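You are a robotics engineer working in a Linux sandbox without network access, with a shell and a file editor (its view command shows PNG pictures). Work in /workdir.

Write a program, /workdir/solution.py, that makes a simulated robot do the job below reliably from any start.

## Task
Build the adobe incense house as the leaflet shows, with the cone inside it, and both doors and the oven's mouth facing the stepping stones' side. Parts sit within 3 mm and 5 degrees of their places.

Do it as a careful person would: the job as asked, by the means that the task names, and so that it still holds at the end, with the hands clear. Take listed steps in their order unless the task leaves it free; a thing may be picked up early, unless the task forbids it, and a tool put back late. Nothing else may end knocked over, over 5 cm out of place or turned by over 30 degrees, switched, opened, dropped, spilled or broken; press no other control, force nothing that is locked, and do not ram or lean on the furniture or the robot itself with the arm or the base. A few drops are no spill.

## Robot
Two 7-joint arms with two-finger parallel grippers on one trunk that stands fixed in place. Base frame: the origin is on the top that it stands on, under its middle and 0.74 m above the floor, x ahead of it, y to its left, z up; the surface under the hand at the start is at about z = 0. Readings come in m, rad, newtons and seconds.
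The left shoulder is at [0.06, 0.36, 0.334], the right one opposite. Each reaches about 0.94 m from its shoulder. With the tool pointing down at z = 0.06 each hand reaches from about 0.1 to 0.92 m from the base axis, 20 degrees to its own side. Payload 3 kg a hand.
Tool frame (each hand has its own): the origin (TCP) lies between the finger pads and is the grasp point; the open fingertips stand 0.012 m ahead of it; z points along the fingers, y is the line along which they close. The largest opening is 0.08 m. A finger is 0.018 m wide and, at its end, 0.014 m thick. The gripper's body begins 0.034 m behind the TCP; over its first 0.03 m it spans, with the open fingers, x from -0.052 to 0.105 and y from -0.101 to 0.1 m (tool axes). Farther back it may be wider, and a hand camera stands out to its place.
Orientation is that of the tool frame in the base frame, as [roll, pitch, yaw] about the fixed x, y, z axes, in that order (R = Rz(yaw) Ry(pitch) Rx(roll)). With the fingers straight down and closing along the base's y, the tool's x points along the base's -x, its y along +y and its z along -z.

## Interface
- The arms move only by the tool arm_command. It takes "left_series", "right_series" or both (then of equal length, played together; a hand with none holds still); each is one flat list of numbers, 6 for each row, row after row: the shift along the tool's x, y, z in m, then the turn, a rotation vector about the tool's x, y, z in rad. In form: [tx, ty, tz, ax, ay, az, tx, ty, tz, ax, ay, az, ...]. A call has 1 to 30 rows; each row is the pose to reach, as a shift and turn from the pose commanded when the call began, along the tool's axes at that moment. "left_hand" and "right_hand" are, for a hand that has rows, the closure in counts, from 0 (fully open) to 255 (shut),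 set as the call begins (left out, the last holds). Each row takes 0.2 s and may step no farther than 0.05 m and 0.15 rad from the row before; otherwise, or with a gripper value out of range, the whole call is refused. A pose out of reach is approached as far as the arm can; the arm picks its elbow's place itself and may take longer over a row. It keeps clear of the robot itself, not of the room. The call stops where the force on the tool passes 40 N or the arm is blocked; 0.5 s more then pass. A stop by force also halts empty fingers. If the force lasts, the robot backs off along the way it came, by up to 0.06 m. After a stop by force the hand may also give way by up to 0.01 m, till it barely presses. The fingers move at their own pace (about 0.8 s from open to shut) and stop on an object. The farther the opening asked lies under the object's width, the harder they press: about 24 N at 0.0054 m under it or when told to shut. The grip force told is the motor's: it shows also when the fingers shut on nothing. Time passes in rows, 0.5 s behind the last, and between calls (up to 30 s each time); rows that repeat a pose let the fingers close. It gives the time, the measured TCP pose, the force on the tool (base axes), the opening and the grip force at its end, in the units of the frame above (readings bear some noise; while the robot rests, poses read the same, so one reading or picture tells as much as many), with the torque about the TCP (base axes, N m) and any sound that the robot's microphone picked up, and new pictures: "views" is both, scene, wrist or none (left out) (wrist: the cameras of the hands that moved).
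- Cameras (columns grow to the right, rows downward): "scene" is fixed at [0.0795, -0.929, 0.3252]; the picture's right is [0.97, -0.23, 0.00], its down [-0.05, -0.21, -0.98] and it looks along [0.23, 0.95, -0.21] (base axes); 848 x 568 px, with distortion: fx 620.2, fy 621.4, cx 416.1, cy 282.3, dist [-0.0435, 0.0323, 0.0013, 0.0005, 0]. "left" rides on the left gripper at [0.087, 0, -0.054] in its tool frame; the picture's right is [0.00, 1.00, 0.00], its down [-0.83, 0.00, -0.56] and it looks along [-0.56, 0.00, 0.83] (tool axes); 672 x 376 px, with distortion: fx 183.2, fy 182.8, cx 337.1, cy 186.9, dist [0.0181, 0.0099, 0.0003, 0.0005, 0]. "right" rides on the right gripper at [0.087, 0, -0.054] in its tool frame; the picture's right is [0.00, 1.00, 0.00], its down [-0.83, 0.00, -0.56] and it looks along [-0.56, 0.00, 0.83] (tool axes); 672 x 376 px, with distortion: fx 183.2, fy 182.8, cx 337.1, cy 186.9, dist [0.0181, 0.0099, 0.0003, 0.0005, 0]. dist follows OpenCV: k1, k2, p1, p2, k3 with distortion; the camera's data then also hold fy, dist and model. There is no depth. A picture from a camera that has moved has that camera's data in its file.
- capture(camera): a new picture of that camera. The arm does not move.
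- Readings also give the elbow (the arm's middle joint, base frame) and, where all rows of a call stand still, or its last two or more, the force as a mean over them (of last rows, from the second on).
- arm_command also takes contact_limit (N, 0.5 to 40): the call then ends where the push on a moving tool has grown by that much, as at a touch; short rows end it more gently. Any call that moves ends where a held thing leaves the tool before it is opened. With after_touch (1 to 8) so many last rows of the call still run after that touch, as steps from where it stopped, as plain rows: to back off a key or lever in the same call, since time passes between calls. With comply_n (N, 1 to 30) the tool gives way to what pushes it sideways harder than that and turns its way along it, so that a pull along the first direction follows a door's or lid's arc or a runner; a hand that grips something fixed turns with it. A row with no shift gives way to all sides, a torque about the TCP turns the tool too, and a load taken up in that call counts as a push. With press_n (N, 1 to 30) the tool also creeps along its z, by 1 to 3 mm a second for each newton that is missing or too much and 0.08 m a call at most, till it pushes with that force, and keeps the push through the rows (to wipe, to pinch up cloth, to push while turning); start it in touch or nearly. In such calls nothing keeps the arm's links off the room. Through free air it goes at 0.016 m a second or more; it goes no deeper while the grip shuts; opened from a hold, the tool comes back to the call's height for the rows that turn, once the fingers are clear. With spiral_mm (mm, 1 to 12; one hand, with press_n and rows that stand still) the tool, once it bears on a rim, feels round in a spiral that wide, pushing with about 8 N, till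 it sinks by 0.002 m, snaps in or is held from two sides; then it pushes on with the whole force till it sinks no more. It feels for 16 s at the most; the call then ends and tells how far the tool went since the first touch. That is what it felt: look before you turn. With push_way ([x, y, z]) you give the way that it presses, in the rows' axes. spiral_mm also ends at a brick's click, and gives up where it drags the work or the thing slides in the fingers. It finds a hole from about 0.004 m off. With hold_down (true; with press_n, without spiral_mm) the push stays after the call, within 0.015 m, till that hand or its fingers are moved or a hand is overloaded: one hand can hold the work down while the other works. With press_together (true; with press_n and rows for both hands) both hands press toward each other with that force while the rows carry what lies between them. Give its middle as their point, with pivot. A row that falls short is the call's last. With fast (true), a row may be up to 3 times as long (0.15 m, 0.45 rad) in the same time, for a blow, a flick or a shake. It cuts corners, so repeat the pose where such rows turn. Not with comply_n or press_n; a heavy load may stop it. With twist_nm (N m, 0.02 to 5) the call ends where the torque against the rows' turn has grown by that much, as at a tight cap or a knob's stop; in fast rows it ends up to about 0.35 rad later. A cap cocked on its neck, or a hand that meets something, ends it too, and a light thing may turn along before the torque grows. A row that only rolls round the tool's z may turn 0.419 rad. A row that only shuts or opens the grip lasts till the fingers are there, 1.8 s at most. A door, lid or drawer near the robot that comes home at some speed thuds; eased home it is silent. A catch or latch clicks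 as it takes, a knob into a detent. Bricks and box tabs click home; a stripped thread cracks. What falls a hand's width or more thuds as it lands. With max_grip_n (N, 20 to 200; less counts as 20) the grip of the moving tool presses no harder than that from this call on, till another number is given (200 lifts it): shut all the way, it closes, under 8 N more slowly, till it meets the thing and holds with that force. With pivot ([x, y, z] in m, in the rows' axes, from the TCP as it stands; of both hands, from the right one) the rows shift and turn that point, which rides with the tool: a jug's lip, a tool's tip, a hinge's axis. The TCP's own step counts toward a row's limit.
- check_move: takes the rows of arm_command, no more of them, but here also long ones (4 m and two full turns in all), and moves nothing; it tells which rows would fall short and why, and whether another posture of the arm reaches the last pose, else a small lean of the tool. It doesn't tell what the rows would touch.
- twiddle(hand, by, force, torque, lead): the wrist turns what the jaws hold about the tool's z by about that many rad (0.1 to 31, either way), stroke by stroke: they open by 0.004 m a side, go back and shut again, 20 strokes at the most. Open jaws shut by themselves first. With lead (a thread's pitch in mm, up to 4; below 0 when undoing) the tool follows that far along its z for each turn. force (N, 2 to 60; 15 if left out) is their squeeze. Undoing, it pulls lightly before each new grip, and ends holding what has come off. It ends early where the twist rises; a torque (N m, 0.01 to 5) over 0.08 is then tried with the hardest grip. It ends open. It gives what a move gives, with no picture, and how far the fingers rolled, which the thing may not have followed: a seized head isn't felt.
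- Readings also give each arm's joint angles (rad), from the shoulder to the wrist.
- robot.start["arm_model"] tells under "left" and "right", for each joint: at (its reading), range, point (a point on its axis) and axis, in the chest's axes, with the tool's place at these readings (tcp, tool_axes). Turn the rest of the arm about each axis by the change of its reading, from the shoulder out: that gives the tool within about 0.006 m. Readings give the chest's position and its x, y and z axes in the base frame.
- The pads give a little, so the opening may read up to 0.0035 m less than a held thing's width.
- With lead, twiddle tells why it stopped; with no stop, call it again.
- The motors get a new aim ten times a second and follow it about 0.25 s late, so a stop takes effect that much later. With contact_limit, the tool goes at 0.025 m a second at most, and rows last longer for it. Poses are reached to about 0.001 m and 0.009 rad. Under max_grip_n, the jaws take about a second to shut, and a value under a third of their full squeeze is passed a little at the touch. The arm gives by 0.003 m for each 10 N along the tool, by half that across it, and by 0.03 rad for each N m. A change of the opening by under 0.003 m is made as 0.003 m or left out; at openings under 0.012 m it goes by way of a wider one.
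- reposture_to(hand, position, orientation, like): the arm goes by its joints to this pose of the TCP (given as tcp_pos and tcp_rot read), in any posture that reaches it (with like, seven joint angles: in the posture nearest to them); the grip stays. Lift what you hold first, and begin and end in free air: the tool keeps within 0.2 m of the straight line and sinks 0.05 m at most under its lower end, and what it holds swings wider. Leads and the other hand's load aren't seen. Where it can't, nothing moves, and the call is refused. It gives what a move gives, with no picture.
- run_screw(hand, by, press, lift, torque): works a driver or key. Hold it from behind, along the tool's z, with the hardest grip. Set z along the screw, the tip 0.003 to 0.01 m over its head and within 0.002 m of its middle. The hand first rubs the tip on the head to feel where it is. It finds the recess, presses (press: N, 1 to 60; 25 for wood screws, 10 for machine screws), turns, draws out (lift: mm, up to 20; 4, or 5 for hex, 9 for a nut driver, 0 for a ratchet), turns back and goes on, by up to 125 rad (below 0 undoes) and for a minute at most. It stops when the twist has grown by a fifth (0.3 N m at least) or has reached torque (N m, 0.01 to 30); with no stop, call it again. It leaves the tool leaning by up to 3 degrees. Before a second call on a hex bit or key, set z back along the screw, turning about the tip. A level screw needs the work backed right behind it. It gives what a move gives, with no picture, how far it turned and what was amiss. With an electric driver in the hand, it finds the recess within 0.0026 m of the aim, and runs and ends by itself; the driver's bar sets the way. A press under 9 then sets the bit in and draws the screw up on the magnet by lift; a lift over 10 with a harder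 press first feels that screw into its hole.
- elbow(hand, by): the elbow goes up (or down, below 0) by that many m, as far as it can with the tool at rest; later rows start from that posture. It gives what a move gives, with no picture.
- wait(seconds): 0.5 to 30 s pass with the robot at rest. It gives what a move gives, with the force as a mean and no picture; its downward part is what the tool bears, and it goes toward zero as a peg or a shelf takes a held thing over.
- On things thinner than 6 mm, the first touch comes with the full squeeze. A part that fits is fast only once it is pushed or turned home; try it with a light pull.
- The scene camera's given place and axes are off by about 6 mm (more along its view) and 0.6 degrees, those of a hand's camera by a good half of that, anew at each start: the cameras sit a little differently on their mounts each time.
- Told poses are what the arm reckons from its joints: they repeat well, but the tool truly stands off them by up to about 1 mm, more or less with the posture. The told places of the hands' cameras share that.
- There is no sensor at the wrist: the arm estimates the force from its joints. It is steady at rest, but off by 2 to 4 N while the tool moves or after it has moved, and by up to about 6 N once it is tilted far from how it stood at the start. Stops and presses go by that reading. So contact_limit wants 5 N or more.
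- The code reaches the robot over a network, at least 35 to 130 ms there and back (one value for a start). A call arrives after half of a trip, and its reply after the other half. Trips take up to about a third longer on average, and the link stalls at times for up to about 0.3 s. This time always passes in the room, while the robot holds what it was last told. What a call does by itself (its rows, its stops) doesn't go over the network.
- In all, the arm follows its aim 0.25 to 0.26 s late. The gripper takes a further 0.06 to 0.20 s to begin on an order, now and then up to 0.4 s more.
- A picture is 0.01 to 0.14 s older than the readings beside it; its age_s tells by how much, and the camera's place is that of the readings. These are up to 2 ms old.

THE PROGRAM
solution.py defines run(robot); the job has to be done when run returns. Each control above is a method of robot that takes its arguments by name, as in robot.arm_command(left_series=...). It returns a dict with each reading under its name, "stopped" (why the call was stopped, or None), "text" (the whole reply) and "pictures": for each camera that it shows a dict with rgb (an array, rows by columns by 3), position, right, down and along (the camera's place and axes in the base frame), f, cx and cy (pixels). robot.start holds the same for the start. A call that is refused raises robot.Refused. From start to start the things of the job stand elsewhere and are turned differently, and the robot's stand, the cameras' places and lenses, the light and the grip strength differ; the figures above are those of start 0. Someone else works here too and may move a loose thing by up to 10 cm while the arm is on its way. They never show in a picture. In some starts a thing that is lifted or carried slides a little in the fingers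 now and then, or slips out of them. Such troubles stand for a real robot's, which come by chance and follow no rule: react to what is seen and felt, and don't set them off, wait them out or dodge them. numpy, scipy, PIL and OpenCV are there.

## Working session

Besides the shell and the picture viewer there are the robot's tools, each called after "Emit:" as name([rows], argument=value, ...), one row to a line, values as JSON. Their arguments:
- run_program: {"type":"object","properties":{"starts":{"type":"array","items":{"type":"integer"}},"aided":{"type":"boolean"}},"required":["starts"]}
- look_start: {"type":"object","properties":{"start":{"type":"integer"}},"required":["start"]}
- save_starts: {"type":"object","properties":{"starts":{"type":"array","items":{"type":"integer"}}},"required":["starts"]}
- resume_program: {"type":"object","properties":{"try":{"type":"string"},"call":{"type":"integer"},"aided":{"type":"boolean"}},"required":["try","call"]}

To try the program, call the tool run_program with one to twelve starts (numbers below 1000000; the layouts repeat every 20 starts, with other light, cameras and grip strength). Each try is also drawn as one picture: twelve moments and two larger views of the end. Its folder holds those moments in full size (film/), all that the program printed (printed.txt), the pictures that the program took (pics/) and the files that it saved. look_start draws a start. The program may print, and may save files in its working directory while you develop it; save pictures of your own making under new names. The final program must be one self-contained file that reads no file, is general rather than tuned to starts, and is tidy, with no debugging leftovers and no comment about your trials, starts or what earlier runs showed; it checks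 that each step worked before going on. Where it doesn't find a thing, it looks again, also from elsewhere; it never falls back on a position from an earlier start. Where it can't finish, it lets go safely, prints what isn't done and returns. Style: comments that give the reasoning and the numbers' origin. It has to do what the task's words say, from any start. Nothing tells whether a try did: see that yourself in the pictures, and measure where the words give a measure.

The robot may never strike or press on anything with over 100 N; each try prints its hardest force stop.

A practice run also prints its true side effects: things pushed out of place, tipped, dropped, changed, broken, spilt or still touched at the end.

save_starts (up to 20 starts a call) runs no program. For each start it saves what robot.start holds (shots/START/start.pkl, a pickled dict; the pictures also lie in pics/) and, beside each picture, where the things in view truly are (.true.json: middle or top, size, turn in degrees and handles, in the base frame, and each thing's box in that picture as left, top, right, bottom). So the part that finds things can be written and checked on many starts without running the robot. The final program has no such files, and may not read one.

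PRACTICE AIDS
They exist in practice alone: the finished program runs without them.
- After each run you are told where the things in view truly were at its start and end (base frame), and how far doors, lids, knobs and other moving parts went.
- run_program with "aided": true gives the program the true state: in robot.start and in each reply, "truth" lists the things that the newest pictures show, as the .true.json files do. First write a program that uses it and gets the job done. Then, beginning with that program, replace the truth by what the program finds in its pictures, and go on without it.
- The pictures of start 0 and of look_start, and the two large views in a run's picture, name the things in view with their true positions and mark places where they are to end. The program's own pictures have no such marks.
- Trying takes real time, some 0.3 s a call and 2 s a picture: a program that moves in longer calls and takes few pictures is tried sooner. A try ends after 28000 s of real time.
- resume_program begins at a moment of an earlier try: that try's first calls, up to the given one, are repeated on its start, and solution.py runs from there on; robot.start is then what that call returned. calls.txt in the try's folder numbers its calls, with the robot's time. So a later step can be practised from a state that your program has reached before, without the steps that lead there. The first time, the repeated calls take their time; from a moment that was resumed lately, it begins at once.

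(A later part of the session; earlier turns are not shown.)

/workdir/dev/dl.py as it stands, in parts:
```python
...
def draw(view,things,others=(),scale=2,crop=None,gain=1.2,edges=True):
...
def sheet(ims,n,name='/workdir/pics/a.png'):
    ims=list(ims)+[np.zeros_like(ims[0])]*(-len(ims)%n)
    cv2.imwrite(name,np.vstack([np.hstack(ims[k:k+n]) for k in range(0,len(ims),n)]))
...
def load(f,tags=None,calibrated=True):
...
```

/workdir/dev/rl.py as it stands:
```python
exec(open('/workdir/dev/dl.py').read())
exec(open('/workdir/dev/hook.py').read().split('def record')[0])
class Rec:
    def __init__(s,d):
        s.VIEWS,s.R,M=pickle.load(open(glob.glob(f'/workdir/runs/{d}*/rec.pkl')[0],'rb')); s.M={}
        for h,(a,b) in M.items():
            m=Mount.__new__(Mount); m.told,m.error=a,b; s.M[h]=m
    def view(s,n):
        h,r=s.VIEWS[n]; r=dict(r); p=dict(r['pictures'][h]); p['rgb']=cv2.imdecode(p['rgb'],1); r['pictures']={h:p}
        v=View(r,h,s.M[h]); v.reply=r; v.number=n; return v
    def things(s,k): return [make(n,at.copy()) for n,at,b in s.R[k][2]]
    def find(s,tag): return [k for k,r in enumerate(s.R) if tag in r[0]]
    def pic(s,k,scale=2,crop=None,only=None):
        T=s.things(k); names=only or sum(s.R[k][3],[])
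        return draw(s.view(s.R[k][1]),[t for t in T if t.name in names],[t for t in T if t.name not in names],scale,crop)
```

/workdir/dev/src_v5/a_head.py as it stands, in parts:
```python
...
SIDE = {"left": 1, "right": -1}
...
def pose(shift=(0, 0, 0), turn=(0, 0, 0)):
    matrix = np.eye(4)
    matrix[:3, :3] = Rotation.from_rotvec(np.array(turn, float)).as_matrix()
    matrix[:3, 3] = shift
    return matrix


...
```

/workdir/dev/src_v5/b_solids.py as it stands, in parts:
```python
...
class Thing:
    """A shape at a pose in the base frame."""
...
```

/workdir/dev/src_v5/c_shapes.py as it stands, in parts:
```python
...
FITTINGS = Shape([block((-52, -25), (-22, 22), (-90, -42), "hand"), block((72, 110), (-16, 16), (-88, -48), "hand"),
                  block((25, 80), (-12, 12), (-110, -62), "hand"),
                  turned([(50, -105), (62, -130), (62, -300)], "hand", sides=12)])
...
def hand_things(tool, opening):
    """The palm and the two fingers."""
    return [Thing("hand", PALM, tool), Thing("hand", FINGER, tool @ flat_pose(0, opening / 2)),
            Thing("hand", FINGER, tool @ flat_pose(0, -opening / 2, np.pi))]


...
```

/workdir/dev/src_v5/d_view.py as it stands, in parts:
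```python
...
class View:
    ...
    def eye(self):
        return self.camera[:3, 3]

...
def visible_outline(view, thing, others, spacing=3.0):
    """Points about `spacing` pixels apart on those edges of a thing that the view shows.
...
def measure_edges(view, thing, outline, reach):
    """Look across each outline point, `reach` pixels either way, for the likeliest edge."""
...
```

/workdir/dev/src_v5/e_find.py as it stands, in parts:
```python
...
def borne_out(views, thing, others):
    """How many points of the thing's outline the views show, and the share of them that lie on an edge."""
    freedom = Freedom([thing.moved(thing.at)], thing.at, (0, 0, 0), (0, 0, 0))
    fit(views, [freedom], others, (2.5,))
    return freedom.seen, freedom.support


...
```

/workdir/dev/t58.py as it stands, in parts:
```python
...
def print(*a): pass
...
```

```bash
cd /workdir; sed -n 478,545p runs/025_start122/log.txt | grep -v -E 'newest' | cut -c1-200; python3 - <<'E'
import pickle,numpy as np
C=pickle.load(open('runs/025_start122/calls.pkl','rb'))
for n in list(range(818,826))+[872,873,874,884,885,886]:
    c=C[n-1]; r=c[3]
    print(n,c[0],{k:(v if not isinstance(v,list) or len(v)<8 else len(v)) for k,v in c[2].items()} if c[0]!='reposture_to' else '',r.get('left_tcp_pos'),r.get('left_tcp_rot'),r.get('left_joint angles'),r.get('left_elbow'),r.get('left_wrist_force'))
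print(C[823][3]['text'][:1500])
E
```

```text
     feel [-0.2 -0.3 -0.0 0.1 0.1 0.1] False [-0.5, -0.6, 0.7] 0.0333
     measure cactus #148 | cactus 216 0.95 [0.0 -0.0 0.5 -0.0 0.0 -0.0]
     trim [-0.3 -0.3 -0.2 0.1 0.1 0.1]
   grip cactus 0.0112 30.7 [-0.4, -0.7, 0.9]
     held 1.00 [-0.2 -0.1 -0.1 0.0 -0.0 -0.0]
     track #150 1.00 1.00 
     feel [-0.6 -0.1 -0.1 0.4 0.0 -0.0] False [-0.7, -0.1, 0.6] 0.0112
     track #151 1.00 1.00 
      call 817 arm_command stopped in row 16 (left hand): the force on the tool changed by as much as was asked; the commanded pose now lies on the row's line, as far along as the tool got []
     feel [0.5 0.1 3.7 -0.2 0.0 0.0] True [-1.3, 0.0, 3.1] 0.0112
     measure cactus #152 | cactus 70 0.93 [0.2 -0.7 -0.0 -0.0 -0.0 0.0]
      call 824 reposture_to stopped (left hand): the force on the tool passed its limit at 56 N (the readings are from after the stop); the commanded pose is now the measured one []
     posture left [-1.632, 0.428, 1.316, 1.916, -0.867, 1.403, -1.461]
== dome oven 1360.4
  heading oven 93 [72.4 -242.7 0.9 0.0 0.0 70.3]
   check: left 21/23 [75.0 -235.6 25.5 -109.7 30.0 -0.0] the arm would meet the robot's body short by 0.008 m and 0.0 rad
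   check: left 21/22 [71.1 -235.3 37.5 -79.7 30.0 -0.0] the arm would meet the robot's body short by 0.006 m and 0.0 rad
   check: left 21/23 [75.0 -235.6 32.0 -109.7 30.0 -0.0] the arm would meet the robot's body short by 0.007 m and 0.0 rad
   check: left 21/22 [71.1 -235.3 44.0 -79.7 30.0 -0.0] the arm would meet the robot's body short by 0.007 m and 0.0 rad
   check: right 15/17 [75.0 -235.6 25.5 250.3 30.0 -0.0] the arm would meet the robot's body short by 0.092 m and 0.0 rad
   check: right 14/16 [71.1 -235.3 25.5 280.3 30.0 -0.0] the arm would meet the robot's body short by 0.09 m and 0.0 rad
  plan oven left cost 31.7 [75.1 -235.1 32.1 -109.7 36.0 -0.0] [427.1 383.8 31.2 -152.2 36.0 0.0] 10 8 0.18
     measure oven #153 | oven 49 0.94 [0.2 -1.2 0.0 0.0 0.0 0.0]
   check: left 2/8 [83.3 -212.6 109.6 -149.6 17.9 0.0] the arm would meet the robot's body short by 0.004 m and 0.087 rad
   check: left 2/8 [83.3 -212.6 109.6 -69.6 17.9 0.0] the arm would meet the robot's body short by 0.012 m and 0.262 rad
   check: left 3/10 [81.2 -218.9 109.6 -157.6 5.3 0.0] the arm would meet the robot's body short by 0.012 m and 0.297 rad
   check: left 2/10 [85.4 -206.3 109.6 -77.6 15.5 0.1] the arm would meet the robot's body short by 0.007 m and 0.175 rad
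   check: left 2/6 [79.8 -223.1 109.6 -146.3 11.9 0.0] the arm would meet the robot's body short by 0.008 m and 0.14 rad
   check: left 2/6 [79.8 -223.1 109.6 -72.9 11.9 0.0] the arm would meet the robot's body short by 0.016 m and 0.279 rad
   check: left 3/8 [78.0 -228.3 109.6 -150.8 -2.3 0.0] the arm would meet the robot's body short by 0.016 m and 0.297 rad
   check: left 3/8 [78.0 -228.3 109.6 -68.3 -2.3 0.0] the arm would meet the other arm short by 0.012 m and 0.227 rad
     measure oven #153 | oven 49 0.94 [-0.0 -0.1 -0.0 0.0 0.0 0.0]
     feel [-0.0 0.3 0.9 0.3 0.2 -0.2] False [1.3, -0.4, 0.0] 0.0512
     measure oven #154 | oven 132 0.92 [0.7 1.3 0.9 0.0 0.0 0.0]
     trim [-0.2 -0.4 -0.2 -0.2 0.2 -0.2]
   grip oven 0.0384 31.1 [1.3, -0.5, 0.2]
     held 0.97 [-0.0 -0.0 0.2 0.0 0.0 -0.0]
     track #156 0.78 0.44 0.78 MOVED [0.9 0.0 1.2 -0.0 0.0 0.0]
     feel [0.8 -0.2 0.4 -0.1 0.1 0.3] False [-0.8, -1.3, -0.9] 0.0367
     track #157 0.62 0.62 0.73 0.79 
      call 866 arm_command stopped in row 14 (left hand): the force on the tool changed by as much as was asked; the commanded pose now lies on the row's line, as far along as the tool got []
     feel [0.6 -0.0 5.0 -0.1 0.2 0.2] True [0.4, -0.6, 0.5] 0.0367
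     measure oven #158 | oven 76 0.88 [-2.8 -1.6 0.3 -0.0 0.0 0.0]
      call 874 reposture_to stopped (left hand): the force on the tool passed its limit at 40 N (the readings are from after the stop); the commanded pose is now the measured one []
     posture left [-1.698, 0.433, 1.295, 1.885, -0.438, 1.285, -1.424]
== dome oven 1437.6
  heading oven 0 [417.7 378.2 0.4 -0.0 0.0 -122.7]
  look plan left cost 6.9 [413.7 379.1 31.2 -32.7 0.0 0.0]
     measure oven #159 | oven 55 0.84 [2.3 -0.0 0.0 -0.0 -0.0 -0.0]
     feel [0.2 0.6 -0.4 0.1 0.2 0.3] False [-1.0, -0.4, 1.3] 0.0795
     measure oven #160 | oven 92 0.68 [0.3 0.1 -0.1 -0.0 -0.0 0.0]
  heading oven 9 [419.2 378.9 1.0 -0.0 -0.0 -3.7]
      call 886 reposture_to stopped (left hand): the arm was blocked (hand on something outside); the commanded pose is now the measured one []
     posture left [-1.504, 0.262, 1.11, 1.892, -0.567, 1.454, -1.414]
  look plan left cost 8.5 [419.0 374.8 31.2 66.3 0.0 0.0]
     measure oven #161 | oven 57 0.81 [-0.1 0.0 -0.0 0.0 -0.0 -0.0]
     feel [-0.0 0.4 0.6 -0.2 0.1 -0.2] False [-0.5, -0.1, 0.3] 0.0795
     measure oven #162 | oven 92 0.72 [0.4 0.7 0.1 0.0 0.0 0.0]
818 arm_command {'left_series': [0.0, 0.0, 0.0, 0.0, 0.0, 0.0], 'left_hand': 194} [0.4005, 0.2602, 0.0545] [3.141, 0.0, 1.529] [-0.93, 0.396, 0.963, 2.74, -1.11, 0.363, -0.536] [0.2131, 0.452, 0.6069] [-1.0, -0.1, 2.0]
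819 arm_command {'left_series': 66} [0.4006, 0.2597, 0.0937] [3.141, 0.0, 1.529] [-1.304, 0.297, 1.395, 2.806, -0.826, 0.403, -0.745] [0.1661, 0.441, 0.6318] [-0.6, -0.4, -1.0]
820 wait {'seconds': 0.5} [0.4006, 0.2597, 0.0937] [3.141, 0.0, 1.529] [-1.304, 0.297, 1.395, 2.806, -0.826, 0.403, -0.745] [0.1661, 0.441, 0.6318] [-0.6, -0.4, -1.0]
821 capture {'camera': 'left'} None None None None None
822 check_move {'left_series': 54} None None None None None
823 arm_command {'left_series': 138} [0.4391, 0.7193, 0.362] [3.14, 0.0, 1.918] [-2.262, 0.853, 1.843, 2.044, -0.819, 1.449, -1.386] [-0.0213, 0.5832, 0.5589] [-0.4, -1.1, 0.4]
824 reposture_to  [0.5316, 0.6859, 0.317] [-2.901, -0.403, 1.653] [-1.632, 0.428, 1.316, 1.916, -0.867, 1.403, -1.461] [0.131, 0.514, 0.6131] [-2.6, 0.0, 2.1]
825 check_move {'left_series': 138} None None None None None
872 arm_command {'left_series': 144} [0.36, 0.7188, 0.3615] [3.14, -0.005, 1.92] [-2.634, 0.791, 2.012, 2.232, -0.721, 1.375, -1.527] [-0.0778, 0.5222, 0.581] [0.1, -1.4, -0.8]
873 arm_command {'left_series': 30} [0.4401, 0.7193, 0.3596] [3.138, 0.004, 1.92] [-2.346, 0.651, 1.82, 2.068, -0.648, 1.316, -1.501] [-0.0051, 0.5411, 0.5977] [-1.7, -0.6, -0.1]
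874 reposture_to  [0.5451, 0.6607, 0.3147] [-3.026, -0.004, 1.964] [-1.698, 0.433, 1.295, 1.885, -0.438, 1.285, -1.424] [0.1191, 0.5222, 0.6119] [-3.8, 0.3, 0.3]
884 check_move {'left_series': 48} None None None None None
885 arm_command {'left_series': 144} [0.4425, 0.7182, 0.3612] [-3.138, -0.009, 1.916] [-2.224, 0.906, 1.847, 2.032, -0.869, 1.494, -1.351] [-0.0188, 0.595, 0.5469] [-0.1, -0.6, 0.7]
886 reposture_to  [0.5071, 0.6686, 0.3277] [-2.861, -0.326, 1.894] [-1.504, 0.262, 1.11, 1.892, -0.567, 1.454, -1.414] [0.142, 0.4721, 0.63] [-0.6, -0.4, -0.3]
time_s: 1360.4
left_tcp_pos: [0.5316, 0.6859, 0.317]
left_tcp_rot: [-2.901, -0.403, 1.653]
left_wrist_force: [-2.6, 0.0, 2.1]
left_ft_torque: [0.05, -0.45, 0.03]
left_grip_width: 0.0193
left_grip_force: 0.0
left_joint angles: [-1.632, 0.428, 1.316, 1.916, -0.867, 1.403, -1.461]
left_elbow: [0.131, 0.514, 0.6131]
right_tcp_pos: [0.4398, -0.7197, 0.3604]
right_tcp_rot: [-3.138, -0.001, -1.916]
right_wrist_force: [0.6, -1.1, 1.4]
right_ft_torque: [0.12, 0.11, -0.08]
right_grip_width: 0.0286
right_grip_force: 0.1
right_joint angles: [0.483, -0.258, -1.162, 2.1, -0.26, 1.155, -1.785]
right_elbow: [0.0509, -0.45, 0.648]
chest position: [0.0002, 0.0001, 0.3337]
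chest axes: [[1.0, -0.0002, 0.0001], [0.0002, 1.0, -0.0001], [-0.0001, 0.0001, 1.0]]
stops so far: 1, the hardest at 56 N
stopped (left hand): the force on the tool passed its limit at 56 N (the readings are from after the stop); the commanded pose is now the measured one
```

```bash
cd /workdir; export OMP_NUM_THREADS=1; cat > dev/t59.py <<'E'
# excursions of the tool along joint-linear reposture paths
exec(open('/workdir/dev/dl.py').read())
S=pickle.load(open('shots/2/start.pkl','rb')); AM=S['arm_model']
def fk(h,q):
    m=AM[h]; J=m['joints'] if isinstance(m,dict) else m
    T=np.eye(4)
    for j,a in zip(J,q):
        p=np.array(j['point']); T=T@pose(p)@pose(turn=np.array(j['axis'])*(a-j['at']))@pose(-p)
    t=np.eye(4); t[:3,3]=m['tcp']; t[:3,:3]=np.array(m['tool_axes']).T
    return pose((0,0,0.334))@T@t
if __name__=='__main__':
  rows=[]
  for f in sorted(sum((glob.glob(f'/workdir/runs/{g}/calls.pkl') for g in sys.argv[1:]),[])):
    C=pickle.load(open(f,'rb')); last={}
    for n,c in enumerate(C):
        if c[0]=='reposture_to':
            h=c[2]['hand']; q0=np.array(last[h]); q1=np.array(c[3][h+'_joint angles'])
            if c[3]['stopped']: q1=np.array(c[2]['like'])
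            P=np.array([np.vstack([t.points for t in hand_things(T,0.08)+[Thing('h',FITTINGS,T)]]) for T in (fk(h,q0+(q1-q0)*s) for s in np.linspace(0,1,11))])
            rows.append((np.abs(q1-q0).max(),f.split('/')[-2],n+1,h,q0,P[...,0].max(),P[...,2].min(),bool(c[3]['stopped'])))
        for h in SIDE:
            if h+'_joint angles' in c[3]: last[h]=c[3][h+'_joint angles']
  d=np.array([r[0] for r in rows]); print(len(rows),np.histogram(d,[0,0.3,0.6,1,1.5,2,2.5,3,7])[0])
  for lo,hi in ((0,0.3),(0.3,0.6),(0.6,1),(1,1.5),(1.5,2),(2,7)):
    R=[r for r in rows if lo<=r[0]<hi]
    if R: print(lo,hi,'max x %.3f min z %.3f'%(max(r[5] for r in R),min(r[6] for r in R)))
  for r in sorted(rows,key=lambda r:-r[5])[:16]: print('%.2f'%r[0],*r[1:5],'%.3f %.3f'%r[5:7],r[7])
E
python3 -c "
import pickle; S=pickle.load(open('shots/2/start.pkl','rb')); print(str(S['arm_model']['left'])[:400])"; python3 dev/t59.py '022*' '023*' '025*'
```

```text
{'at': [0.5969, -0.00262, 0.07679, 2.09736, -0.00017, 1.04685, 0.6737], 'range': [[-2.86234, 2.86234], [-1.72788, 1.72788], [-2.86234, 2.86234], [0.10472, 3.03687], [-2.86234, 2.86234], [-0.57596, 3.12414], [-3.64774, 2.07694]], 'point': [[0.06, 0.36, 0.0], [0.06, 0.36, 0.0], [0.0593, 0.3605, 0.316], [0.1238, 0.309, 0.3162], [0.4159, 0.0759, 0.1956], [0.4159, 0.0759, 0.1956], [0.4847, 0.021, 0.088Traceback (most recent call last):
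  File "/workdir/dev/t59.py", line 19, in <module>
    P=np.array([np.vstack([t.points for t in hand_things(T,0.08)+[Thing('h',FITTINGS,T)]]) for T in (fk(h,q0+(q1-q0)*s) for s in np.linspace(0,1,11))])
                                                                                                    ^^^^^^^^^^^^^^^^^^^^^^^^^^^^^^^^^^^^^^^^^^^^^^^^^
  File "/workdir/dev/t59.py", line 19, in <genexpr>
    P=np.array([np.vstack([t.points for t in hand_things(T,0.08)+[Thing('h',FITTINGS,T)]]) for T in (fk(h,q0+(q1-q0)*s) for s in np.linspace(0,1,11))])
                                                                                                     ~~^^^^^^^^^^^^^^^^
  File "/workdir/dev/t59.py", line 5, in fk
    m=AM[h]; J=m['joints'] if isinstance(m,dict) else m
               ~^^^^^^^^^^
KeyError: 'joints'
```

```bash
cd /workdir; export OMP_NUM_THREADS=1; python3 - <<'E'
s=open('dev/t59.py').read()
s=s.replace("J=m['joints'] if isinstance(m,dict) else m","J=[dict(at=a,point=p,axis=x) for a,p,x in zip(m['at'],m['point'],m['axis'])]")
open('dev/t59.py','w').write(s)
E
python3 dev/t59.py '022*' '023*' '025*'
```

```text
656 [ 434  136   46   29    3    3    2    3]
0 0.3 max x 0.546 min z 0.345
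0.3 0.6 max x 0.545 min z 0.346
0.6 1 max x 0.545 min z 0.347
1 1.5 max x 0.546 min z 0.347
1.5 2 max x 0.545 min z 0.348
2 7 max x 0.689 min z 0.048
3.09 023_start102 699 right [-2.1  1.2  1.9  2.0 -1.1  1.7 -1.2] 0.689 0.048 False
3.01 025_start122 886 left [-2.2  0.9  1.8  2.0 -0.9  1.5 -1.4] 0.662 0.106 True
3.00 023_start102 651 left [-2.2  0.8  1.8  2.0 -0.8  1.4 -1.4] 0.654 0.119 False
3.00 025_start122 824 left [-2.3  0.9  1.8  2.0 -0.8  1.4 -1.4] 0.653 0.116 True
2.98 025_start122 874 left [-2.3  0.7  1.8  2.1 -0.6  1.3 -1.5] 0.626 0.162 True
0.14 022_start76 562 left [ 0.6 -0.4 -1.3  2.1 -0.4  1.2 -1.7] 0.546 0.348 False
0.07 023_start96 699 left [ 0.6 -0.3 -1.2  2.1 -0.3  1.2 -1.8] 0.546 0.348 False
0.06 025_start105 711 left [ 0.6 -0.3 -1.2  2.1 -0.3  1.2 -1.8] 0.546 0.348 False
0.14 022_start76 688 left [ 0.6 -0.4 -1.3  2.1 -0.4  1.2 -1.7] 0.546 0.347 False
1.14 022_start93 37 left [-0.7 -0.1 -0.1  2.1 -0.0  1.1 -2.0] 0.546 0.348 False
0.07 025_start110 949 right [ 0.6 -0.3 -1.2  2.1 -0.3  1.2 -1.8] 0.546 0.348 False
0.05 023_start96 552 right [ 0.6 -0.3 -1.2  2.1 -0.3  1.2 -1.8] 0.546 0.348 False
0.09 023_start102 961 right [ 0.6 -0.3 -1.3  2.1 -0.3  1.2 -1.7] 0.546 0.347 False
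0.07 025_start116 746 left [ 0.6 -0.3 -1.2  2.1 -0.3  1.2 -1.8] 0.546 0.348 False
0.07 022_start80 1257 left [ 0.5 -0.3 -1.2  2.1 -0.3  1.2 -1.8] 0.546 0.348 False
1.08 025_start122 37 left [-0.6 -0.1 -0.2  2.1 -0.0  1.1 -2.0] 0.546 0.347 False
```

```bash
cd /workdir; export OMP_NUM_THREADS=1; cat dev/sp.py; python3 - <<'E'
exec(open('/workdir/dev/rl.py').read())
import builtins
ims=[]
for run,n in (('025_start113',115),('025_start110',141)):
    r=Rec(run); k=[k for k,x in enumerate(r.R) if x[1]==n and x[0]=='house'][-1]; T=r.things(k); v=r.view(n)
    H=[t for t,x in zip(T,r.R[k][2]) if x[2]=='plinth' or x[0]=='plinth']
    ims.append(draw(v,H,[t for t in T if t not in H],3,(900,700)))
    for t in H:
        O=[u for u in T if u is not t]; o=visible_outline(v,t,O)
        if len(o[0]): builtins.print(run,t.name,len(o[0]),round(np.mean(measure_edges(v,t,o,2.5)[2]>0),2),round(borne_out([v],t,O)[1],2))
sheet(ims,2)
E
```

```text
exec(open('/workdir/dev/rl.py').read())
r=Rec(sys.argv[1]); ims=[]
crop=eval(os.environ.get('CROP','(520,440)')); sc=float(os.environ.get('SC',2))
for n in sys.argv[2:]:
    raw=n.endswith('r'); n=int(n.rstrip('r')); ks=[k for k,x in enumerate(r.R) if x[1]==n]
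    if ks and not raw: ims.append(r.pic(ks[-1],sc,crop))
    else:
        im=draw(r.view(n),[],[],sc); c=eval(os.environ.get('AT','(336,250)'))
        ims.append(cv2.getRectSubPix(im,crop,(c[0]*sc,c[1]*sc)))
sheet(ims,min(len(ims),int(os.environ.get('COLS',3))))
025_start113 plinth 162 0.98 0.98
025_start113 door wall 36 0.44 0.06
025_start113 plain wall 148 1.0 0.89
025_start113 short wall 21 1.0 1.0
025_start113 short wall 32 1.0 0.94
025_start113 beam 49 1.0 0.9
025_start113 beam 45 1.0 0.89
025_start113 beam 47 1.0 0.83
025_start113 holder 2 1.0 1.0
025_start113 cone 2 1.0 0.5
025_start110 plinth 70 0.99 0.99
025_start110 door wall 40 1.0 0.95
025_start110 plain wall 51 0.98 0.88
025_start110 short wall 60 0.97 0.83
025_start110 beam 47 0.87 0.62
025_start110 beam 8 1.0 0.62
025_start110 roof 68 1.0 0.94
025_start110 oven 36 1.0 0.92
025_start110 chimney 156 0.55 0.21
```

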